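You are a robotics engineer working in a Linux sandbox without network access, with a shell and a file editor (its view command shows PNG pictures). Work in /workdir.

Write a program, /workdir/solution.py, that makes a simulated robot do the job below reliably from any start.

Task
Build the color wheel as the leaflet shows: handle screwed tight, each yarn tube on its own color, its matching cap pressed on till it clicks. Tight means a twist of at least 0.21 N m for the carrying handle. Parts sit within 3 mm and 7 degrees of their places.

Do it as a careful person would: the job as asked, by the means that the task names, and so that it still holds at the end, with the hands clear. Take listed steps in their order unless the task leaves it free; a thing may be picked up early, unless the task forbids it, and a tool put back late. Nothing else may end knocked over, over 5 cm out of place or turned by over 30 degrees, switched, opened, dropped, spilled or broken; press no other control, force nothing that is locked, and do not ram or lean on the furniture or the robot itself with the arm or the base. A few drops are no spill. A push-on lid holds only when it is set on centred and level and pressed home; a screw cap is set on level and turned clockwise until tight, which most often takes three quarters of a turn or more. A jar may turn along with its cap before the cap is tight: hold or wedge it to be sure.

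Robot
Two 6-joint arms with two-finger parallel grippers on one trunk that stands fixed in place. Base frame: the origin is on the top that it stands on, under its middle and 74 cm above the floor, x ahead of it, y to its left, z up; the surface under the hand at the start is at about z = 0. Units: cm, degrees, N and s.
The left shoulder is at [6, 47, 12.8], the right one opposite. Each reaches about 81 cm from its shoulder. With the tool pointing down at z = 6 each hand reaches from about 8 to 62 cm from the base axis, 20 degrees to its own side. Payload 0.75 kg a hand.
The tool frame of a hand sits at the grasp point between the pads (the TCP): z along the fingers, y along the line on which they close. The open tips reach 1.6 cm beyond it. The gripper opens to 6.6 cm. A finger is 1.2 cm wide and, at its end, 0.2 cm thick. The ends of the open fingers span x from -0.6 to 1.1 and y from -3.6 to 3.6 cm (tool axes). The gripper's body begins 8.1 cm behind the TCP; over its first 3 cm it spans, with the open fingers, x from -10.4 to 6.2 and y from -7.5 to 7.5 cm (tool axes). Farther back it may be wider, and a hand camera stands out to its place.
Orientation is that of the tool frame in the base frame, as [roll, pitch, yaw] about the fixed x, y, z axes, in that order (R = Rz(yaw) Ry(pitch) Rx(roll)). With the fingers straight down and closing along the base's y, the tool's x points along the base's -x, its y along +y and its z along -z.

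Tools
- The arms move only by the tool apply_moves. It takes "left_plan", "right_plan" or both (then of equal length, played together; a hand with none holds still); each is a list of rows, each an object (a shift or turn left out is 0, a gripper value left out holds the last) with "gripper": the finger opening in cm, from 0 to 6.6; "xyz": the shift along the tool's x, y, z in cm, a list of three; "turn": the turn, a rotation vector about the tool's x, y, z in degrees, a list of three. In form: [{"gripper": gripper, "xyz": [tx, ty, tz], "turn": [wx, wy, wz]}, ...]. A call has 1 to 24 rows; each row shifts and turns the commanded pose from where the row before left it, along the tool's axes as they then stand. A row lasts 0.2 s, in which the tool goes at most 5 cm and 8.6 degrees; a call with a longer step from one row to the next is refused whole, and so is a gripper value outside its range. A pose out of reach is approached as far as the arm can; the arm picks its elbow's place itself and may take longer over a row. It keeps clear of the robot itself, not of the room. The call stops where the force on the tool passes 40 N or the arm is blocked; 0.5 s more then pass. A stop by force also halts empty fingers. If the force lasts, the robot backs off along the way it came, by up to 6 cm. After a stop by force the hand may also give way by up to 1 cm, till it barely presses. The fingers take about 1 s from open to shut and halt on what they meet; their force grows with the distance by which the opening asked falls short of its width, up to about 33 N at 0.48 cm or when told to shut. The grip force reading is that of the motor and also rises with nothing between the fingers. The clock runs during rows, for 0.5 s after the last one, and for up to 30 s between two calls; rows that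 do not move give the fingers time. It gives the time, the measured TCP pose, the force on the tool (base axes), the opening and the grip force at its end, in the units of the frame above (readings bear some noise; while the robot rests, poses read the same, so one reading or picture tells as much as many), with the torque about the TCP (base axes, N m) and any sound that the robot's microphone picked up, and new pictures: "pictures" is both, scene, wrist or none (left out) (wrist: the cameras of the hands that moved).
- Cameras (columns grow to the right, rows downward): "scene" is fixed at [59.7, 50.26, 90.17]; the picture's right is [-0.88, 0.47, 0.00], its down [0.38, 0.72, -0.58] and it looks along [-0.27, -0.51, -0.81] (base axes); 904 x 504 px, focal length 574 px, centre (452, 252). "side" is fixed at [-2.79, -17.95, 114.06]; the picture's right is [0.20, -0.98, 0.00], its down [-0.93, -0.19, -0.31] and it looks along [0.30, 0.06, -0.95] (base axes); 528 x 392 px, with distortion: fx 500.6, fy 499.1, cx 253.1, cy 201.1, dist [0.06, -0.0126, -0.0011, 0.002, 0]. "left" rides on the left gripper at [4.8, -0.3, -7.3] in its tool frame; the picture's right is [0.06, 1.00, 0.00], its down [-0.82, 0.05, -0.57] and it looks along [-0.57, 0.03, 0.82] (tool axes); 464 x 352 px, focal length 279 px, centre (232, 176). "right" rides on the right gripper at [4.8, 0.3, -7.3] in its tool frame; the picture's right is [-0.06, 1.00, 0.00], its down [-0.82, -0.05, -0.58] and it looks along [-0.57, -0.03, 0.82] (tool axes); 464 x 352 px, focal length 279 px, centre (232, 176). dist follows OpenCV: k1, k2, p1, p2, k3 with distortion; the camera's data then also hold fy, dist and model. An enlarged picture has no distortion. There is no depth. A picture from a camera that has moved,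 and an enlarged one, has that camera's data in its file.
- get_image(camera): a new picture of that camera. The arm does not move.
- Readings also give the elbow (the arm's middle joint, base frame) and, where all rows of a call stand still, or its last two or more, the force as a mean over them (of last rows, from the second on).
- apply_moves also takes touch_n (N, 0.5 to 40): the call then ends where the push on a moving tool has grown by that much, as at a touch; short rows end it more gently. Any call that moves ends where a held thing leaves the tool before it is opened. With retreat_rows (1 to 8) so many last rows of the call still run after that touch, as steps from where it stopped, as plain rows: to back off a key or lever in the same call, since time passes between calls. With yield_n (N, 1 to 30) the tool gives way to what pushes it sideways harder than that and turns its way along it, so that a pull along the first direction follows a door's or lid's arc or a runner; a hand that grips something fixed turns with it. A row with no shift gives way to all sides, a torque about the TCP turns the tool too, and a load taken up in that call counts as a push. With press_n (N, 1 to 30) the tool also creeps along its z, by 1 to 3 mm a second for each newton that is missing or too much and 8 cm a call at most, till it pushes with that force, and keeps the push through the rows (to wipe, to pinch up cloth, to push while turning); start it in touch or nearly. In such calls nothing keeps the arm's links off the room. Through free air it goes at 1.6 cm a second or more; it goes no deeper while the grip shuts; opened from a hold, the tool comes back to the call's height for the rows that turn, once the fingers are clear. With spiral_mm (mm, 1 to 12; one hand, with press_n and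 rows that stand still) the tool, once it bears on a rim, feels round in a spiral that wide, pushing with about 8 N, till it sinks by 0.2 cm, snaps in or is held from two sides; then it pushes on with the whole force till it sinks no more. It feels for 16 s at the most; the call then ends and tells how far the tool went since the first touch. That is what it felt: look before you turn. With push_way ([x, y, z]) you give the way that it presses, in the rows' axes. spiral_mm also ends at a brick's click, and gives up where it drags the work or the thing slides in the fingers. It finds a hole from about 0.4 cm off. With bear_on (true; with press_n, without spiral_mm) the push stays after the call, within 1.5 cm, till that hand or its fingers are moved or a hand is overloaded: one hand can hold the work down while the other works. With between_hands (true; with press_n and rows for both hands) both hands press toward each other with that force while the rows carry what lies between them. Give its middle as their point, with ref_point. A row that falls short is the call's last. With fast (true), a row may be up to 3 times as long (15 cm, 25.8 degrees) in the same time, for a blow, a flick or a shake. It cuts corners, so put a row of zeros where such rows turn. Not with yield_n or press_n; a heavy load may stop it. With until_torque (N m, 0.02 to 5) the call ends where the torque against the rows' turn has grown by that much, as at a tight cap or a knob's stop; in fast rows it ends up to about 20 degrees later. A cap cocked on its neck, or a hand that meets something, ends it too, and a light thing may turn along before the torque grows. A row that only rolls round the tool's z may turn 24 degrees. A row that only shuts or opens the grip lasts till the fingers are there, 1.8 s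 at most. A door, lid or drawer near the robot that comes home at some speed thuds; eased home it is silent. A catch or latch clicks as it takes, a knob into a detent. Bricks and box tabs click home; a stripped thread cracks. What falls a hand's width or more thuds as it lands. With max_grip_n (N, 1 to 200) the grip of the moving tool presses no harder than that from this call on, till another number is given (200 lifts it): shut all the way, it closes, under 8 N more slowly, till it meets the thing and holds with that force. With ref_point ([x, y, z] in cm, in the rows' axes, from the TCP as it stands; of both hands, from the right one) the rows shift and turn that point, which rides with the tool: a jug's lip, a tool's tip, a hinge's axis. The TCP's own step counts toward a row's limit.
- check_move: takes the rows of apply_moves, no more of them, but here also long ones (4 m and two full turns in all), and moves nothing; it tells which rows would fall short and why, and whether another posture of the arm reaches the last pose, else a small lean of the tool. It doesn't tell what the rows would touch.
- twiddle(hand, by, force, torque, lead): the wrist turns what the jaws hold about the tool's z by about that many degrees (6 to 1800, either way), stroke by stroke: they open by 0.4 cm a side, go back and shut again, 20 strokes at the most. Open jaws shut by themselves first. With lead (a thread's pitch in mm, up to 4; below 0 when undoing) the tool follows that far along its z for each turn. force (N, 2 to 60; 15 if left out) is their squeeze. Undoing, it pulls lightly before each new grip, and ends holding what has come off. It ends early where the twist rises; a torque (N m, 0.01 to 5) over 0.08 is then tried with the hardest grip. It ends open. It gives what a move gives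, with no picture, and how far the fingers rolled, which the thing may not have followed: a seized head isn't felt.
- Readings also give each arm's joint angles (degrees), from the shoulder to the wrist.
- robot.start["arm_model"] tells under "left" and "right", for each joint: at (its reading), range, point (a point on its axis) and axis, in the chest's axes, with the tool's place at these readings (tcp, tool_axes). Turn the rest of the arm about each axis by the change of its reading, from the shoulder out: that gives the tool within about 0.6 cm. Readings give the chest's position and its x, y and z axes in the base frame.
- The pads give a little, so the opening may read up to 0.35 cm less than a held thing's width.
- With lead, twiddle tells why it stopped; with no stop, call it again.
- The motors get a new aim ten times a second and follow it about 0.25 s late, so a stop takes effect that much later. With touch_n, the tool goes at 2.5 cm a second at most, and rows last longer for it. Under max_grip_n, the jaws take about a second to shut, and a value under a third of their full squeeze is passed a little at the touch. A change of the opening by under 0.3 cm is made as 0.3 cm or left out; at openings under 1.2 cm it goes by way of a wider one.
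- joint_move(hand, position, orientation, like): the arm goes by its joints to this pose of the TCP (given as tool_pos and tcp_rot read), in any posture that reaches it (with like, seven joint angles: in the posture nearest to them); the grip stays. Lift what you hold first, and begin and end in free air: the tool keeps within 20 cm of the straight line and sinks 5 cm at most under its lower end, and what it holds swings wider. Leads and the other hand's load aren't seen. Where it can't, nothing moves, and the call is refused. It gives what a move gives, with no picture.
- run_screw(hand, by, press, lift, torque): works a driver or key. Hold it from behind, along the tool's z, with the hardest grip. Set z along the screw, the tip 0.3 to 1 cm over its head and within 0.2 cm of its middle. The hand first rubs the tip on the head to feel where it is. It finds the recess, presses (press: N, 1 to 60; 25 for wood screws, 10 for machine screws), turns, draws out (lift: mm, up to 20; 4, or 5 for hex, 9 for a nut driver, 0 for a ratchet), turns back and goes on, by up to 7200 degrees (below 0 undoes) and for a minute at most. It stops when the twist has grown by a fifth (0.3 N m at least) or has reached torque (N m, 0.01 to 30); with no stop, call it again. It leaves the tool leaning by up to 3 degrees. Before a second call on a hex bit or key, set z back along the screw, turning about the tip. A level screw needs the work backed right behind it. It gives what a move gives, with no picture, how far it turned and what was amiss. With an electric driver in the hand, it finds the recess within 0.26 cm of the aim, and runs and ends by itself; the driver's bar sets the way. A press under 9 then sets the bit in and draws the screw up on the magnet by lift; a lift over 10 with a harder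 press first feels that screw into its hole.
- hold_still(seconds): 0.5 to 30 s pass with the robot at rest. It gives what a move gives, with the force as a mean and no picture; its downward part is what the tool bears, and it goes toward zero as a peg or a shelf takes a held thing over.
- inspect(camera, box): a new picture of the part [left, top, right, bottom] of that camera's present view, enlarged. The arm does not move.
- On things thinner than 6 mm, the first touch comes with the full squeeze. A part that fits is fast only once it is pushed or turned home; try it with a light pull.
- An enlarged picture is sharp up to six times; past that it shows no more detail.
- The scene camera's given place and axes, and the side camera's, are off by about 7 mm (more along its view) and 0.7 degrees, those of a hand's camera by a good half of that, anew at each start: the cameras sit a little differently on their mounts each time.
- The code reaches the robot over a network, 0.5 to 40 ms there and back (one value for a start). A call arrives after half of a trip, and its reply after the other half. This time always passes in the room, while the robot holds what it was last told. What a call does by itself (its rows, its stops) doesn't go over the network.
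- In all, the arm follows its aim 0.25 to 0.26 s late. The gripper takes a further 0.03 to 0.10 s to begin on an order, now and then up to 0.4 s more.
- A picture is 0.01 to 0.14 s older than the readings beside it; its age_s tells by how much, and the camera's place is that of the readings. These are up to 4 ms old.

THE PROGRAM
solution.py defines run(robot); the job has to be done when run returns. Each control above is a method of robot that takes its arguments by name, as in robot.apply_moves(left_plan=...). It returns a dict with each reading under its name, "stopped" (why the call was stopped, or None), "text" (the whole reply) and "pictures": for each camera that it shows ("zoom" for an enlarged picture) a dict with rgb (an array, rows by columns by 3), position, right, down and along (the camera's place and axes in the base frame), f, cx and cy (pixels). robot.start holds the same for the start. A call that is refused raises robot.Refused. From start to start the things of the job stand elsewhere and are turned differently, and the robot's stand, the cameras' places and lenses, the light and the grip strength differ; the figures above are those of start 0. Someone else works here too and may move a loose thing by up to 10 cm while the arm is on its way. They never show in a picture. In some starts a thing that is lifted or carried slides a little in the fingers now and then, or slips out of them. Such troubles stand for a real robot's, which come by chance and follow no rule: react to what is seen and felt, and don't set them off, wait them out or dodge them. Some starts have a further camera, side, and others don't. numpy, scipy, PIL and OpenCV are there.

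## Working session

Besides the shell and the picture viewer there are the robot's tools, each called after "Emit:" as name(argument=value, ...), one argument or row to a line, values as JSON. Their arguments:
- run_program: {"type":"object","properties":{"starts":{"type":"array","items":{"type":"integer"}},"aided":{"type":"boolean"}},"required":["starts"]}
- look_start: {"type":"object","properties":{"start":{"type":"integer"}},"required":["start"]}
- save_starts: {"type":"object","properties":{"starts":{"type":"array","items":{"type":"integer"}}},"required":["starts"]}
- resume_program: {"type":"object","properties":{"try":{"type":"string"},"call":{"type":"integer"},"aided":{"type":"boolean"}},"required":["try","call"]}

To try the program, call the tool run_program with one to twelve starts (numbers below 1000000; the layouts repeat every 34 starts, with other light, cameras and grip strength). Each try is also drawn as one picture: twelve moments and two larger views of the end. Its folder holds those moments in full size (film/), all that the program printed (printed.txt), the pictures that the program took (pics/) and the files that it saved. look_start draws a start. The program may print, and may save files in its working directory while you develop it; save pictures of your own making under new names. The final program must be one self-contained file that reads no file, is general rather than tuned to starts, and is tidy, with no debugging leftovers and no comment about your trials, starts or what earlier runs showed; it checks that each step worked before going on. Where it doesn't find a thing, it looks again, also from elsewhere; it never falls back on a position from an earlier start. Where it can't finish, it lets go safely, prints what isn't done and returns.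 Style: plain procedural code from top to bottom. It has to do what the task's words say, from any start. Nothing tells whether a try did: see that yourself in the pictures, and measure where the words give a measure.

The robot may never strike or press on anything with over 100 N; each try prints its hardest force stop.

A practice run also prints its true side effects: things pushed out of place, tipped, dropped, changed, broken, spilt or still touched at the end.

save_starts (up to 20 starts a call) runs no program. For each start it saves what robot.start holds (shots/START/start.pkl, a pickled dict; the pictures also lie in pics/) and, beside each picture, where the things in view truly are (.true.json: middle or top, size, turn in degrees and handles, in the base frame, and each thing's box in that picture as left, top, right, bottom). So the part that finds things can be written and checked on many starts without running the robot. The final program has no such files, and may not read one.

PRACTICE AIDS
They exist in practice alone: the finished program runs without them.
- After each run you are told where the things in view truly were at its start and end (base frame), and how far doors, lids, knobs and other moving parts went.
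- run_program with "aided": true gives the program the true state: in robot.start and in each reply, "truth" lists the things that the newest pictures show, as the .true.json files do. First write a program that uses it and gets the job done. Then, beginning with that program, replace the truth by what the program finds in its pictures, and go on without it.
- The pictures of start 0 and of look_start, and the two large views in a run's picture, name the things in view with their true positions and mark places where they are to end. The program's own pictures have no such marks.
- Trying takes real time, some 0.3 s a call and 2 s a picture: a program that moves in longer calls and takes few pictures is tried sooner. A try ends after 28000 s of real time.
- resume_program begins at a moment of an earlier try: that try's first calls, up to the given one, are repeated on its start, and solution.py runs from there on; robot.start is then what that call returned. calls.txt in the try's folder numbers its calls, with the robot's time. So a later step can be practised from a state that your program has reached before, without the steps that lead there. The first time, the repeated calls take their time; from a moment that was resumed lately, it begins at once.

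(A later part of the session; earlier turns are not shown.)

```bash
cd /workdir; cat src/65_find.py src/70_grasp.py
```

```text
# ---------------------------------------------------------------- finding things

def outline(corners):
    """Points along a run of straight edges round a flat face, and the ways out of it."""
    corners = np.array(corners, float)
    points = np.concatenate([np.linspace(a, b, 12)[1:-1] for a, b in zip(corners, corners[1:])])
    normal = np.cross(corners[1] - corners[0], corners[2] - corners[1])
    return points, np.repeat(unit(np.cross(np.diff(corners, axis=0), normal)), 10, 0)


BOARD_OUTLINE = outline([[x, y, 0.8] for x, y in ((13.5, 13.9), (-13.5, 13.9), (-13.5, -13.9), (13.5, -13.9), (13.5, 13.9))])
LEAFLET_OUTLINE = outline([[x, y, x * 1.73] for x, y in ((4, 21.1), (0.2, 21.1), (0.2, -21.1), (4, -21.1))])


def find_white_sheet(views, edges, low, high):
    """Place and axes of a white thing with this outline, standing between two corners; or None."""
    points, outward = edges
    images = [np.where(cv2.erode(open_area(view), np.ones((7, 7))) > 0,
                       np.log(cv2.blur(view.rgb.min(2).astype(np.float32), (3, 3)) + 10), np.nan) for view in views]

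    def contrast(places, yaw, offset):
        total, count = 0, 0
        for view, image in zip(views, images):
            inner, outer = (sample(image, project(view, places[:, None] + (points + d * outward) @ rot_z(yaw).T),
                                   outside=np.nan) for d in (-offset, offset))
            total = total + np.nansum(np.clip(inner - outer, -0.1, 0.25), 1)
            count = count + np.isfinite(inner - outer).sum(1)
        return total / (count + len(points))

    yaws = np.arange(-12, 13, 4.)
    for step in (1.6, 0.6, 0.2):
        xs, ys = np.meshgrid(*(np.arange(a, b + 0.01, step) for a, b in zip(low, high)))
        places = np.stack([xs.ravel(), ys.ravel(), 0 * xs.ravel()], 1)
        scores = np.array([contrast(places, yaw, max(0.8 * step, 0.3)) for yaw in yaws])
        i, j = np.unravel_index(scores.argmax(), scores.shape)
        place, yaw = places[j], yaws[i]
        low, high, yaws = place[:2] - 1.125 * step, place[:2] + 1.125 * step, yaw + np.arange(-3, 4) * step * 0.7
    return (place, rot_z(yaw)) if scores.max() > 0.05 else None


def find_fixtures(world, views):
    """Replace the cautious guesses about the table with the boards and the leaflet as they stand."""
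    world.fixtures = [thing for thing in world.fixtures if thing.kind != 'unseen things']
    world.fixtures.append(fixture('wheel', at_height(world.wheel, 0)))
    for kinds, low, high in ((('board', 'racks'), (24, 8), (44, 52)), (('board', 'pegs'), (24, -52), (44, -8))):
        pose = find_white_sheet(views, BOARD_OUTLINE, low, high)
        world.fixtures += [fixture(kind, *pose) for kind in kinds if pose]
    pose = find_white_sheet(views, LEAFLET_OUTLINE, (46, -16), (60, 16))
    if pose:
        world.fixtures = [thing for thing in world.fixtures if thing.kind != 'unseen leaflet']
        world.fixtures.append(fixture('leaflet', pose[0], pose[1] @ rot_y(30)))


def cover(image, view, points):
    """Blank the part of an image that shows the body round these points."""
    if np.all((points - view.place) @ view.axes[:, 2] > 1):
        cv2.fillConvexPoly(image, cv2.convexHull(np.round(project(view, points)).astype(np.int32)), 0)


def body_points(part, grow=0.0):
    """For each of a part's cylinders, points round its two rims."""
    return [part.p + np.vstack([circle(radius + grow, z, np.arange(0, 360, 30))[0] for z in (low - grow, high + grow)])
            @ part.axes.T for radius, low, high in BODY[part.kind]]


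def unexplained(world, view, part, grow=0.15):
    """The pixels that show neither the camera's own fingers nor a known thing of the part's color."""
    free = cv2.erode(open_area(view), np.ones((5, 5)))
    for other in neighbours(world, part):
        for points in body_points(other, grow) if other.color == part.color and 'plate' not in (part.kind, other.kind) else ():
            cover(free, view, points)
    for k, color in enumerate(COLORS):
        if color == part.color:
            arc = circle(WHEEL_RADIUS, 0, np.linspace(-33, 33, 7) - 60 * k)[0]
            cover(free, view, on_wheel(world.wheel, np.vstack([arc, 0.28 * arc])))
    return free


def material(view, part):
    """The pixels that plainly show the part's material."""
    saturation = hsv_of(view)[..., 1]
    if part.color in ('red', 'orange', 'yellow'):
        return (likeness(view, part) > 0.4) & (saturation > 0.43)
    if part.color:
        return likeness(view, part) > 0.22
    return (likeness(view, part) > 0.42) & (saturation < (0.52 if part.kind == 'plate' else 0.25))


def layers_for(world, views, part):
    """For each view the pixels of the part's material, and those that tell whether the part is there."""
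    layers = []
    for view in views:
        image, telling = material(view, part).astype(np.uint8), unexplained(world, view, part)
        if world.plate.done:
            beside_plate = np.ones_like(image)
            cover(beside_plate, view, body_points(world.plate)[0])
            telling &= beside_plate | image
        layers.append((view, image.astype(np.float32), telling))
    return layers


PLATE_LEVEL = 5.3
SHAPES = {'tube': (1.08, 4.15), 'cap': (1.55, 0.78), 'spacer': (1.5, 2.1), 'handle': (1.38, 3.3), 'plate': (8.7, 0.3)}
INSIDE = np.array([[a, b, 0, 0] for a in np.linspace(-0.9, 0.9, 10) for b in np.linspace(-0.8, 0.8, 5)])
STENCIL = np.vstack([INSIDE, [[a, b, 0, b] for a in np.linspace(-0.9, 0.9, 6) for b in (-1, 1)],
                     [[a, b, a, 0] for a in (-1, 1) for b in (-0.7, 0, 0.7)]])


def silhouette_match(kind, layers, centres, ups):
    """How well cylinders in these poses fill the part's color and end where it ends, up to 1."""
    radius, half = SHAPES[kind]
    inner = len(INSIDE)
    gained, seen = np.zeros(len(centres)), np.zeros(len(centres))
    for view, image, free in layers:
        sight = unit(centres - view.place)
        across = unit(np.cross(ups, sight) + 1e-6)
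        cos = np.minimum(np.abs((ups * sight).sum(1)), 1)[:, None]
        reach = half * np.sqrt(1 - cos ** 2) + radius * cos * np.sqrt(1 - STENCIL[:, 1] ** 2)
        length, width = STENCIL[:, 0] * reach + 0.7 * STENCIL[:, 2], STENCIL[:, 1] * radius + 0.7 * STENCIL[:, 3]
        points = centres[:, None] + length[..., None] * np.cross(sight, across)[:, None] + width[:, None] * across[:, None]
        pixels = project(view, points)
        weight = np.minimum(1, 35 / np.linalg.norm(centres - view.place, axis=1)) ** 2 * (sight @ view.axes[:, 2] > 0.3)
        valid = sample(free, pixels, True, 0) * weight[:, None]
        values = sample(image, pixels) * valid
        gained += values[:, :inner].mean(1) - 1.3 * values[:, inner:].mean(1)
        seen += valid[:, :inner].mean(1)
    return gained / (seen + 0.4)


def over_plate(world, points):
    return world.plate.done & (points[..., 2] > PLATE_LEVEL) & (np.hypot(*(points - world.wheel).T[:2]) < 9)


def unlikeliness(world, kind, centres, ups):
    """A penalty for cylinders in these poses that lean, float above whatever is under them or sink into it."""
    radius, half = SHAPES[kind]
    rise = np.abs(ups[:, 2])
    lowest = centres[:, 2] - half * rise - radius * np.sqrt(np.maximum(1 - rise ** 2, 0))
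    lowest -= PLATE_LEVEL * over_plate(world, centres)
    inside = [-gaps_to(thing, centres) for thing in world.fixtures if thing.kind in ('leaflet', 'arm base', 'pole')]
    leaning = rise < 0.9 if kind == 'cap' else (rise > 0.35) & (rise < 0.98)
    return (0.1 * leaning + 0.2 * np.clip(lowest - 1.3, 0, 1.5) + 0.4 * np.maximum(-0.3 - lowest, 0)
            + 0.6 * np.clip(np.max(inside, 0) + 0.6, 0, 2))


def pose_scores(world, kind, layers, centres, ups):
    return silhouette_match(kind, layers, centres, ups) - unlikeliness(world, kind, centres, ups)


def blob_poses(world, kind, layers):
    """Resting poses that would put a part on some patch of its color."""
    radius, half = SHAPES[kind]
    rests = [(1.8, UP)] if kind == 'plate' else [(0.6 + half, UP)] + [(0.5 + radius, direction(a)) for a in range(0, 180, 20)]
    rests += [(4.2, unit(direction(a) + UP)) for a in range(0, 360, 30)] if kind == 'tube' else []
    centres, ups = [], []
    for view, image, free in layers:
        _, _, stats, middles = cv2.connectedComponentsWithStats((image * free).astype(np.uint8))
        for area, middle in zip(stats[1:, cv2.CC_STAT_AREA], middles[1:] + 0.5):
            spot = on_level(view, middle, 2)
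            size = area * (norm(spot - view.place) / view.f) ** 2 / (4 * radius * max(radius, half))
            if 0.15 < size < 3.5 and 2 < spot[0] < 68 and -68 < spot[1] < 63 - radius:
                for ground in (0, PLATE_LEVEL)[:1 + over_plate(world, on_level(view, middle, 7))]:
                    centres += [on_level(view, middle, ground + z) for z, _ in rests]
                    ups += [up for _, up in rests]
    return np.array(centres), np.array(ups)


def best_silhouette(world, part, layers, false_leads):
    """The pose in which the part best explains the views, and its score."""
    centres, ups = blob_poses(world, part.kind, layers)
    if len(centres) == 0:
        return None, 0
    for spread in (1.2, 0.8, 0.5, 0.25, 0):
        scores = pose_scores(world, part.kind, layers, centres, ups)
        scores -= sum(0.12 * (cdist(centres, [lead])[:, 0] < 3) for lead in false_leads)
        order = np.argsort(-scores)
        _, distinct = np.unique(np.round(np.hstack([centres / 3, np.abs(ups[:, 2:])])[order]), axis=0, return_index=True)
        best = np.repeat(order[np.sort(distinct)[:12]], 24)
        noise = world.rng.normal(0, spread, (2, len(best), 3)) * (np.arange(len(best)) % 24 > 0)[:, None]
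        centres = centres[best] + noise[0] * ([1.5, 1.5, 0.1] if part.kind == 'plate' else [0.6, 0.6, 0.3])
        ups = unit(ups[best] + 0.12 * noise[1] * (ups[best, 2:] < 1))
    return new_part(part.kind, part.color, centres[0], axes_along(ups[0] * np.sign(ups[0][2] + 1e-6))), scores.max()


def clearest(views, part, count):
    ring = part.p + SHAPES[part.kind][0] * circle(1, 0, np.arange(0, 360, 45))[0]
    worth = [sample(open_area(view), project(view, ring), True, 0).mean() / norm(view.place - part.p)
             * (unit(part.p - view.place) @ view.axes[:, 2] > 0.3) for view in views]
    return [views[k] for k in np.argsort(worth)[::-1][:count] if worth[k] > 0]


def plate_heading(plate, views):
    """The turn about the plate's axis that puts its holes where the wood is missing."""
    def wood(angle):
        holes = plate.p + circle(RING_CIRCLE, PLATE_FACE, angle + np.arange(0, 360, 60))[0] @ plate.axes.T
        return sum((sample(likeness(view, plate), project(view, holes)) - 1)
                   @ sample(open_area(view), project(view, holes), True, 0) for view in views)
    return min(range(0, 60, 4), key=wood)


def neighbours(world, part):
    return [other for other in world.parts if other is not part and other.p is not None]


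def flipped(part):
    return Record(**{**vars(part), 'axes': part.axes * [1, -1, -1]})


def near_pose(part, shift, tilt):
    """The belief that a part is within about shift cm and tilt degrees of its present pose."""
    p0, up0 = part.p.copy(), part.axes[:, 2].copy()
    return lambda p, axes: np.concatenate([(p - p0) / shift, (axes[:, 2] - up0) / math.radians(tilt)])


def resting_axes(world, cap):
    """How a cap with its top up rests where it is: flat, or tipped outward over the rim of a board."""
    for board in (thing for thing in world.fixtures if thing.kind == 'board'):
        local = ((cap.p - board.p) @ board.axes)[:2]
        beyond = np.maximum(np.abs(local) - [12, 12.4], 0)
        if 1.75 < norm(beyond) < 3.5:
            outward = board.axes[:, :2] @ (unit(beyond) * np.sign(local))
            return axes_along(UP + outward * np.interp(norm(beyond), (2, 3), (0.55, 0.32)))
    return np.eye(3)


def confirmed(world, guess, views):
    """The guessed part, fitted to the clearest views; None if they do not bear it out."""
    clear, others = clearest(views, guess, 5), neighbours(world, guess)
    if guess.kind == 'plate':
        guess.axes = guess.axes @ rot_z(plate_heading(guess, clear))
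    trials = [Record(**vars(guess))] + [flipped(guess)] * (guess.kind == 'handle')
    shares = [fit_pose(trial, clear, others, (0.8, 0.4, 0.2), near_pose(trial, 1, 12)) for trial in trials]
    best = trials[np.argmax(shares)]
    if max(shares) < 0.2 or presence(best, clear, others) < 0.25:
        return None
    if best.kind == 'cap' and best.axes[2, 2] > 0.6:
        best.axes = resting_axes(world, best)
    elif best.kind != 'plate' and abs(best.axes[2, 2]) > 0.93:
        best.axes = np.diag([1, *np.sign(best.axes[[2, 2], 2])])
    return best


def locate(world, part, views):
    """Give a part the pose that the views bear out best, if they bear out any."""
    layers, false_leads = layers_for(world, views, part), list(part.false_leads)
    for _ in range(3):
        guess, score = best_silhouette(world, part, layers, false_leads)
        if score < 0.3:
            return
        found = confirmed(world, guess, views)
        if found:
            part.p, part.axes = found.p, found.axes
            return
        false_leads.append(guess.p)


def credibility(world, part, views):
    """How well a part's pose agrees with the views, by its silhouette and by its edges."""
    silhouette = pose_scores(world, part.kind, layers_for(world, views, part), part.p[None], part.axes.T[2:])[0]
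    return silhouette + presence(part, clearest(views, part, 5), neighbours(world, part))


def detect(world, parts, views):
    """Look for parts all over the views; those that may pass for each other are tried in either order."""
    for part in parts:
        part.p, part.oriented = None, False
    for color in (None, *COLORS):
        alike, outcomes = [part for part in parts if part.color == color], []
        for order in (alike, alike[::-1])[:len(alike)]:
            for part in order:
                part.p = None
            for part in order:
                locate(world, part, views)
            score = sum(credibility(world, part, views) for part in alike if part.p is not None)
            outcomes.append((score, [(part, part.p, part.axes) for part in alike]))
        for part, p, axes in max(outcomes, key=lambda outcome: outcome[0])[1] if alike else ():
            part.p, part.axes = p, axes


# ---------------------------------------------------------------- choosing grasps
#
# A hold is a part's pose in the tool frame. The fingers close across the part's axis, at some
# height along it; the hold's lean is the angle between that axis and the tool's. A stance is a
# way for an arm to take or leave a part in a given pose with a given hold.

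STEPS = ('spacer', 'plate', 'handle', 'tube', 'cap')
GRIP_HEIGHTS = {'spacer': (1.1, 0), 'plate': (0.5,), 'handle': (2.4, 0.3), 'tube': (3.3, 1.5, 0, -2.5), 'cap': (0.1,)}
GRIP_FORCE = {'spacer': 20, 'plate': 30, 'handle': 24, 'tube': 20, 'cap': 20}
SEAT_HEIGHT = {'spacer': 3.1, 'plate': 6.2, 'handle': 10.5, 'tube': 5.75, 'cap': 10.0}
ENTRY = {'spacer': 7.5, 'plate': 3.3, 'handle': 1.3, 'tube': 4.8, 'cap': 1.3}       # first touch, over the seat
SEATING_LEAN = {'spacer': 30, 'plate': 30, 'handle': 0, 'tube': 20, 'cap': 20}
LEANS = (0, 10, -10, 20, -20, 30, -30, 45, -45, 60, -60, 90, -90, 110, -110, 130, -130)
BACK = 6


def new_hold(part, lean, height):
    axes = tool_down(30, lean).T
    return Record(part=part, p=np.array([0, 0, 1]) - height * axes[:, 2], axes=axes, spoilt=False)


def lean_of(hold):
    return angle_between(hold.axes[:, 2], np.array([0, 0, -1]))


def thickness(part):
    """The part's width where the fingers take it."""
    return 2 * max(radius for radius, _, _ in BODY[part.kind] if radius < 3)


def tool_for(hold, p, axes):
    """The tool pose that puts the held part in a pose."""
    tool = axes @ hold.axes.T
    return p - tool @ hold.p, tool


def seat_of(world, part):
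    """The pose in which a part is to end."""
    if part.color is None:
        return at_height(world.wheel, SEAT_HEIGHT[part.kind]), rot_z(world.wheel[2])
    middle, angle = world.wheel, world.wheel[2] - 60 * COLORS.index(part.color)
    if world.plate.done:
        middle, angle = world.plate.p, angle + wrap(heading(world.plate.axes[:, 0]) - angle, 60)
    return at_height(middle + RING_CIRCLE * direction(angle), SEAT_HEIGHT[part.kind]), np.eye(3)


def its_turn(world, part):
    """Whether the leaflet's steps before the part's own are done."""
    return all(other.done for other in world.parts if STEPS.index(other.kind) < STEPS.index(part.kind))


def distance_from_post(world, part):
    """How near a part comes to the wheel's axis."""
    return min(cdist(np.linspace(*np.split(rims, 2), 9).reshape(-1, 3)[:, :2], [world.wheel[:2]]).min()
               for rims in body_points(part))


def find_stance(world, arm, hold, p, axes, rise=3, liking=None):
    """The best stance from which the hand can both back away open and rise with the part; or None."""
    part = hold.part
    if part.kind != 'plate':
        axes = rot_z(heading(axes[:, 2])) @ rot_y(angle_between(axes[:, 2], UP))
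    options = []
    for spin in range(0, 360, 60 if part.kind == 'plate' else 15):
        tcp, tool = tool_for(hold, p, axes @ rot_z(spin))
        if tool[2, 2] > -0.4 or abs(tool[2, 1]) > 0.45 or not comfortable(joints_for(arm, tcp, tool)):
            continue
        way = [joints_for(arm, tcp + shift, tool) for shift in (*np.outer((0, 1.5, 3.5, BACK), -tool[:, 2]), rise * UP)]
        if not comfortable(way[3], 3):
            del way[3]
        if all(comfortable(q, 3) for q in way):
            cost = 0.5 * max(map(strain, way)) + 4 * abs(tool[2, 1]) + (liking(tool) if liking else 0)
            options.append((cost, way, tool))
    best = None
    for cost, way, tool in sorted(options, key=lambda option: option[0]):
        for extra, gap in ((0, 2.4), (0.5, 1.2)):
            if best and cost + extra > best.cost:
                continue
            width = thickness(part) + gap
            room = clearance(world, arm, way, hand_balls(width), [part]).min()
            total = cost + extra + 3 * max(0, 1.2 - room) ** 2
            if room > 0.1 and (best is None or total < best.cost):
                best = Record(arm=arm, hold=hold, cost=total, p=p, axes=tool @ hold.axes, tool=tool, width=width,
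                              q=way[0], back=way[-2], above=way[-1])
    return best


def seating_stance(world, arm, hold):
    """The stance that seats the held part, turned so that the other arm can look across the fingers."""
    part = hold.part
    if hold.spoilt or lean_of(hold) > SEATING_LEAN[part.kind] + (5 if part.kind == 'handle' else 9):
        return None
    p, axes = seat_of(world, part)
    watcher = unit(at_height(shoulder_of(arm.other) - p, 0))
    return find_stance(world, arm, hold, p, axes, ENTRY[part.kind] + 2.5,
                       lambda tool: 1.5 * (tool[:, 0] @ watcher) ** 2 + (lean_of(hold) / 25) ** 2)


def taking_stances(world, part):
    """The best stance for each arm and hold in which the part can be taken from where it is."""
    stances = []
    rise = max(3, SEAT_HEIGHT[part.kind] + ENTRY[part.kind] + 1 - part.p[2]) if on_the_wheel(world, part) else 3

    def liking(tool):
        return sum(3 * math.exp(-norm(turn_vector(tool.T @ failed)) / 25) for failed in part.shunned)

    poses = [part.axes, flipped(part).axes] if part.kind == 'spacer' else [part.axes]
    for lean in LEANS[:7] if part.kind == 'plate' or upright(part) and part.kind == 'tube' else LEANS:
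        for rank, height in enumerate(GRIP_HEIGHTS[part.kind]):
            hold = new_hold(part, lean, height)
            for arm, axes in itertools.product(world.arms, poses) if held_balls(hold)[:, 2].min() > -5.5 else ():
                stance = find_stance(world, arm, hold, part.p, axes, rise, liking)
                if stance:
                    stance.cost += 0.6 * rank + 2 * (1 + stance.tool[2, 2])
                    stances.append(stance)
    return sorted(stances, key=lambda stance: stance.cost)


def on_the_wheel(world, part):
    return norm((part.p - world.wheel)[:2]) < RING_CIRCLE + 1


def free_spots(world, part, span):
    """Level places on the table or the boards for a part that spans so far from its middle, and the room round each."""
    spots = level_grid((30, 0), 48, 2, 0).reshape(-1, 3)
    spots = spots[(spots[:, 0] > 9) & (spots[:, 0] < 50)]
    level = np.ones(len(spots), bool)
    for board in (thing for thing in world.fixtures if thing.kind == 'board'):
        beyond = (np.abs((spots - board.p) @ board.axes)[:, :2] - [13.5, 13.9]).max(1)
        level &= np.abs(beyond) > span + 1.2
        spots[beyond < 0, 2] = 0.8
    room = np.min([gaps_to(thing, spots + 0.7 * UP) for thing in obstacles(world, [part]) if thing.kind != 'board'], 0)
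    keep = level & (room > span + 1.5)
    return spots[keep], room[keep] - BODY[part.kind][0][0]


def likely_spots(world, part, span, giver, taker):
    """A few free spots that suit both the arm that puts the part down and the one that takes it next."""
    spots, room = free_spots(world, part, span)
    cost = 0.08 * np.maximum(7 - room, 0) ** 2 + cdist(spots, [part.p])[:, 0] / 60 + spots[:, 2]
    for arm, easy in ((giver, 52), (taker, 48)):
        reach = cdist(spots[:, :2], [shoulder_of(arm)[:2]])[:, 0]
        cost += (np.maximum(reach - easy, 0) / 7) ** 2 + (np.maximum(34 - reach, 0) / 7) ** 2
    chosen = []
    for _ in range(8 if len(spots) else 0):
        chosen.append(spots[cost.argmin()])
        cost += 3 * np.exp(-cdist(spots, chosen[-1:])[:, 0] / 3)
    return chosen


def ways_to_rest(part):
    """Tilts in which a part may be let go on a level place, each with its span, its middle's height and a penalty."""
    radius, bottom = BODY[part.kind][0][:2]
    tilts = {'plate': {0: 2.5}, 'cap': {0: 2.5, 22: 10, 90: 25}}.get(part.kind, {0: 2.5, 90: 25})
    return [(tilt, max(radius, -bottom * (tilt == 90)), np.abs(rot_y(tilt)[2]) @ [radius, 0, -bottom], penalty)
            for tilt, penalty in tilts.items()]


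def plan_move(world, part, takes):
    """Choose one of the stances that take a part, and the one that leaves it: on its seat or on the way there."""
    plans = []
    for take in takes if its_turn(world, part) else ():
        seating = seating_stance(world, take.arm, take.hold)
        if seating:
            plans.append((take.cost + seating.cost, take, seating, True))
    holds = [new_hold(part, lean, GRIP_HEIGHTS[part.kind][0]) for lean in LEANS]
    finals = sorted(filter(None, (seating_stance(world, arm, hold) for arm in world.arms for hold in holds[:7])),
                    key=lambda stance: stance.cost)
    if not finals:
        raise Trouble(f'neither arm reaches the place of the {part.name}')
    for (tilt, span, lift, penalty), giver in itertools.product(ways_to_rest(part), world.arms):
        mine = [take for take in takes if take.arm is giver and abs(lean_of(take.hold) - tilt) < 66][:8]
        nexts = finals[:4] if tilt < 90 else [Record(arm=giver, hold=hold, cost=3) for hold in holds[9:11]]
        spots = likely_spots(world, part, span, giver, nexts[0].arm) if mine else ()
        for spot, turn in itertools.product(spots, range(0, 360, 45) if tilt else (0,)):
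            least = min((plan[0] for plan in plans), default=math.inf) - penalty
            if mine[0].cost + nexts[0].cost > least:
                break
            p, rest = spot + lift * UP, rot_z(turn) @ rot_y(tilt)
            retakes = ((after, find_stance(world, after.arm, after.hold, p, rest)) for after in nexts)
            onward = min((after.cost + retake.cost for after, retake in retakes if retake), default=12)
            for take in (take for take in mine if take.cost + onward < least):
                leave = find_stance(world, giver, take.hold, p, rest)
                if leave:
                    plans.append((penalty + take.cost + leave.cost + onward, take, leave, False))
    if not plans:
        raise Trouble(f'there is no way to move the {part.name}')
    return min(plans, key=lambda plan: plan[0])[1:]
```

```bash
cd /workdir; cat src/75_take.py src/80_gauge.py
```

```text
# ---------------------------------------------------------------- taking and leaving parts

def gripping(arm):
    return 2.1 < arm.width < thickness(arm.held.part) + 0.3


def check_grip(arm):
    if not gripping(arm):
        raise Trouble(f'the {arm.held.part.name} is not held well: the opening is {arm.width:.1f} cm')


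def matching_axes(axes, part):
    """The axes nearest to the given ones that, by its symmetry, describe the part as it is."""
    up = part.axes[:, 2] * (np.sign(part.axes[:, 2] @ axes[:, 2]) if part.kind == 'spacer' else 1)
    axes = turn_onto(axes[:, 2], up) @ axes
    return axes @ rot_z(wrap(heading(axes.T @ part.axes[:, 0]), 60)) if part.kind == 'plate' else axes


def refit_neighbours(world, part, view):
    for other in neighbours(world, part):
        if not other.done and norm((other.p - part.p)[:2]) < 8 and in_picture(view, project(view, other.p), 15):
            trial = Record(**vars(other))
            if fit_pose(trial, [view], neighbours(world, other), (0.8, 0.4, 0.2), near_pose(other, 0.5, 2)) > 0.6:
                other.p = trial.p


def take(world, stance):
    """Go for a part, close the fingers on it and lift it; False if a closer look calls for a new plan."""
    arm, part = stance.arm, stance.hold.part
    travel(world, arm, stance.back, stance.width)
    view = look(arm)
    refit(world, part, [view])
    watch_for_strays(world, view, part.p)
    refit_neighbours(world, part, view)
    axes = matching_axes(stance.axes, part)
    p, tool = tool_for(stance.hold, part.p, axes)
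    way = straight_path(arm, p, tool)
    if (way is None or norm(part.p - stance.p) > 1.5 or angle_between(axes[:, 2], stance.axes[:, 2]) > 12
            or clearance(world, arm, way, hand_balls(stance.width), [part]).min() < 0):
        return False
    arm.stance = stance
    part.shunned.append(tool)
    glide(arm, p - 1.8 * tool[:, 2], tool, step=2)
    refit(world, part, [look(arm)], 0.35)
    p, tool = tool_for(stance.hold, part.p, matching_axes(axes, part))
    for back in (0.9, 0):
        glide(arm, p - back * tool[:, 2], tool, free=back > 0)
        if (p - arm.p) @ tool[:, 2] > back + 0.5:
            raise Trouble(f'the fingers met something on their way to the {part.name}')
    set_grip(arm, 0, GRIP_FORCE[part.kind])
    part.axes = matching_axes(axes, part)
    hold = hold_between(arm.p, arm.axes, part, part)
    hold.p[1], hold.axes = 0, turn_onto(hold.axes[:, 2], hold.axes[:, 2] * [1, 0, 1]) @ hold.axes
    arm.held = hold
    check_grip(arm)
    overhang = BODY['plate'][0][0] + 0.4 - distance_from_post(world, part)
    if world.plate.done and part.p[2] < PLATE_LEVEL - 1 and overhang > 0:
        glide(arm, arm.p + 0.6 * UP + overhang * unit(at_height(part.p - world.wheel, 0)), step=1)
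    glide(arm, at_height(arm.p, pose_at(arm, stance.above)[0][2]), step=1.5)
    check_grip(arm)
    arm.stance, part.shunned, part.false_leads, part.mendings = None, [], [], 0
    return True


def carry(world, stance):
    travel(world, stance.arm, stance.above)
    check_grip(stance.arm)
    stance.arm.stance = stance


def lower(arm, p, axes, step):
    """Come down to a tool pose by small steps, or until something holds the tool back."""
    top = arm.p[2] - p[2]
    for height in np.linspace(top, 0, max(1, math.ceil(top / step)) + 1)[1:]:
        before = arm.p[2]
        glide(arm, p + height * UP, axes, free=False)
        if arm.p[2] - p[2] - height > 1.3 * step and before - arm.p[2] < 0.45 * step:
            return


def let_go(arm):
    """Open the fingers and draw the hand back along them."""
    arm.held = None
    set_grip(arm, arm.stance.width if arm.stance else OPEN)
    arm.stance = None
    for back in np.arange(BACK, 0, -1):
        path = straight_path(arm, arm.p - back * arm.axes[:, 2], arm.axes)
        if path and comfortable(path[-1], 1):
            follow(arm, path, step=2)
            return


def put_down(world, stance):
    arm, part = stance.arm, stance.hold.part
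    carry(world, stance)
    watch_for_strays(world, refit_in_hand(world, arm), stance.p)
    p, tool = tool_for(arm.held, stance.p, turn_onto(part.axes[:, 2], stance.axes[:, 2]) @ part.axes)
    glide(arm, p + 1.4 * UP, tool, step=1.5)
    glide(arm, p + 0.7 * UP, tool)
    lower(arm, p - 0.8 * UP, tool, 0.25)
    let_go(arm)


# ---------------------------------------------------------------- gauging over the wheel
#
# Each view is first tied to the wheel's pattern and the plate. What is then measured in it holds
# for the wheel, whatever is left of the arms' errors.

def landmarks(world, view, reach, others):
    """Known points of the wheel and of the fitted plate and handle, with their pixels and normals in a view."""
    pixels = max(2, round(reach * view.f / norm(view.place - at_height(world.wheel, 0))))
    local, found, normals = sector_edges(view, world.wheel, pixels)
    points = on_wheel(world.wheel, local)
    keep = sample(open_area(view), found, True, 0) > 0 if len(found) else np.zeros(0, bool)
    for other in others:
        keep &= ~hidden_by(other, view.place, points, 0.3)
    marks = [(points[keep], found[keep], normals[keep])]
    for part in (world.plate, world.handle):
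        if part.done:
            local, found, normals, _ = find_edges(view, part, reach, [other for other in others if other is not part])
            marks.append((part.p + local @ part.axes.T, found, normals))
    return [np.concatenate(x) for x in zip(*marks)]


def carried_view(view, before, after):
    """The view as it would be had it moved along with a frame from one pose to another."""
    turn = after[1] @ before[1].T
    return Record(**{**vars(view), 'place': after[0] + turn @ (view.place - before[0]), 'axes': turn @ view.axes,
                     'tool': (after[0] + turn @ (view.tool[0] - before[0]), turn @ view.tool[1])})


def anchored(world, view, pivot):
    """The view, shifted so that the landmarks show where they are known to be; None if they do not."""
    others = [part for part in world.parts if part.p is not None and norm((part.p - world.wheel)[:2]) < 16]

    def shifted(x):
        return carried_view(view, (pivot, np.eye(3)), (pivot + x[:3], turn_matrix(x[3:])))

    def misses(x):
        return ((project(shifted(x), points) - found) * normals).sum(1) * scale

    def residuals(x):
        return np.concatenate([softened(misses(x), reach), x / [0.4, 0.4, 0.2, 0.6, 0.6, 1]])

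    x, scale = np.zeros(6), norm(view.place - pivot) / view.f
    for prepare in (open_area, smoothed, color_labels):
        prepare(view)
    for reach in (0.8, 0.4, 0.2, 0.1, 0.06):
        points, found, normals = landmarks(world, shifted(x), reach, others)
        if len(points) < 22:
            return None
        x = least_squares(residuals, x, max_nfev=10).x
    return shifted(x) if np.mean(np.abs(misses(x)) < 0.02 + scale) > 0.6 else None


def mask_fingers(view, arm, sides=(-1, 1)):
    for side in sides:
        corners = (FINGER_OUTLINE + [0, arm.width / 2 - 0.1, 0]) * [1.15, side, 1]
        cover(open_area(view), view, arm.p + corners @ arm.axes.T)


def field_of(part, seat):
    """The middle and the half height of what a view of a part's seat has to show."""
    return (at_height(seat, 7.5), 8.5) if part.color else (at_height(seat, 5), 11)


def watch_postures(world, stance):
    """Two postures from which the other arm sees the part over its seat, from different sides."""
    arm, part = stance.arm, stance.hold.part
    target = stance.p + (ENTRY[part.kind] + BODY[part.kind][0][1] + 1) * UP
    marks = target + np.vstack([circle(1.5, z, np.arange(0, 360, 60))[0] for z in (0, 2)])
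    standing = [other for other in obstacles(world, [part]) if other.done and other.kind != 'plate']
    hand, radii = balls_at(arm, [stance.q], HAND_BALLS)
    postures, sides = [], []

    def cost(place):
        hidden = np.any([marks[:, 0] > np.inf] + [hidden_by(other, place, marks, -0.1) for other in standing], 0).mean()
        beside = np.linalg.norm(np.cross(hand[0] - target, unit(place - target)), axis=1) - radii
        side = unit(at_height(place - target, 0))
        along_pads = abs(side @ stance.tool[:, 0])
        if part.kind == 'cap':
            angle = 8 * min(along_pads - 0.6, 0) ** 2 + (3 * (side @ sides[0]) ** 2 if sides else 3 * (along_pads - 0.7) ** 2)
        else:
            angle = 3 * (side @ sides[0] if sides else along_pads) ** 2
        return 4 * hidden + max(0, 2 - beside.min()) + angle + norm(place - target) / 30

    for _ in range(2):
        q = best_view(world, arm.other, field_of(part, stance.p)[0], (24, 30), (52, 64), cost, [stance.q, stance.above])
        if q is None:
            raise Trouble(f'the {arm.other.name} hand finds no place to watch from')
        postures.append(q)
        sides.append(unit(at_height(hand_camera(arm.other.name, arm.other.error, q)[0] - target, 0)))
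    return postures


def watch(world, arm, postures, field):
    """Views by the other arm's camera, tied to the landmarks; each notes where the watched hand was."""
    views = []
    for q in sorted(postures, key=lambda q: norm(q - arm.other.q)):
        if norm(q - arm.other.q) > 3:
            travel(world, arm.other, q, OPEN, make_way=False)
        view = closeup(arm.other, *field)
        view.watched = arm.p, arm.axes
        mask_fingers(view, arm)
        views.append(anchored(world, view, field[0]))
    if not any(views):
        world.wheel_lost = True
        raise Trouble('the wheel base is not where it was')
    return list(filter(None, views))


def gauge(world, arm, postures, seat):
    """Measure the held part against the wheel, and take the result for its place in the hand."""
    part = arm.held.part
    views = watch(world, arm, postures, field_of(part, seat))
    views = [carried_view(view, view.watched, (arm.p, arm.axes)) for view in views]
    for view in views if part.color else ():    # a colored part shows well against the far finger
        view.free = None
        mask_fingers(view, arm, [np.sign((view.place - arm.p) @ arm.axes[:, 1])])
    own = anchored(world, look(arm), at_height(seat, 6)) if part.kind != 'plate' else None
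    if own and part.kind == 'cap':
        views.append(own)
    pads, best, most = arm.p + arm.axes[:, 2], None, 0.37
    for swing in (0, -12, 12, -24, 24, -36, 36):
        turn = turn_matrix(swing * arm.axes[:, 1])
        trial = new_part(part.kind, part.color, pads + turn @ (part.p - pads), turn @ part.axes)
        near = near_pose(trial, 0.4, 2 if part.kind == 'cap' else 4)

        def belief(p, axes):
            centred = [(p - own.tool[0]) @ own.tool[1][:, 1] / 0.12] if own else []
            return [*centred, axes[:, 2] @ arm.axes[:, 1] / 0.015, *near(p, axes)]

        share = fit_pose(trial, views, neighbours(world, part), (1.2, 0.6, 0.3, 0.15, 0.1, 0.06), belief)
        if share > most:
            best, most = trial, share + 0.05
        if share > 0.62:
            break
    if best is None:
        arm.held.spoilt = part.kind != 'plate'
        raise Trouble(f'the {part.name} does not sit in the hand as it should')
    swung = angle_between(best.axes[:, 2], part.axes[:, 2]) > 9
    arm.held = hold_between(arm.p, arm.axes, part, best)
    update_pose(arm)
    if swung:
        raise Trouble(f'the {part.name} has turned in the fingers')


def measure(world, part, views):
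    """Fit a part that should stand on its seat; whether the views show it there or nearly there."""
    trial = new_part(part.kind, part.color, *seat_of(world, part))
    others = neighbours(world, part)
    share = fit_pose(trial, views, others, (0.6, 0.3, 0.15, 0.1, 0.06), near_pose(trial, 0.4, 3))
    if share < 0.4 or presence(trial, views, others) < 0.25:
        return False
    part.p, part.axes, part.oriented = trial.p, trial.axes, True
    return True


def views_round_wheel(world, count):
    """Slanting views of the wheel from different sides, tied to the landmarks."""
    middle, places, views = at_height(world.wheel, 7), [], []

    def cost(place):
        return sum(4 * math.exp(-norm(place - earlier) / 14) for earlier in places)

    arms = free_arms(world)
    for arm in (arms[k * len(arms) // count] for k in range(count)):
        q = best_view(world, arm, middle, (26, 32), (40, 52), cost)
        if q is not None:
            travel(world, arm, q, OPEN)
            view = closeup(arm, middle, 12)
            places.append(view.place)
            views.append(anchored(world, view, middle))
    if not any(views):
        world.wheel_lost = True
        raise Trouble('the wheel base is not where it was')
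    return list(filter(None, views))
```

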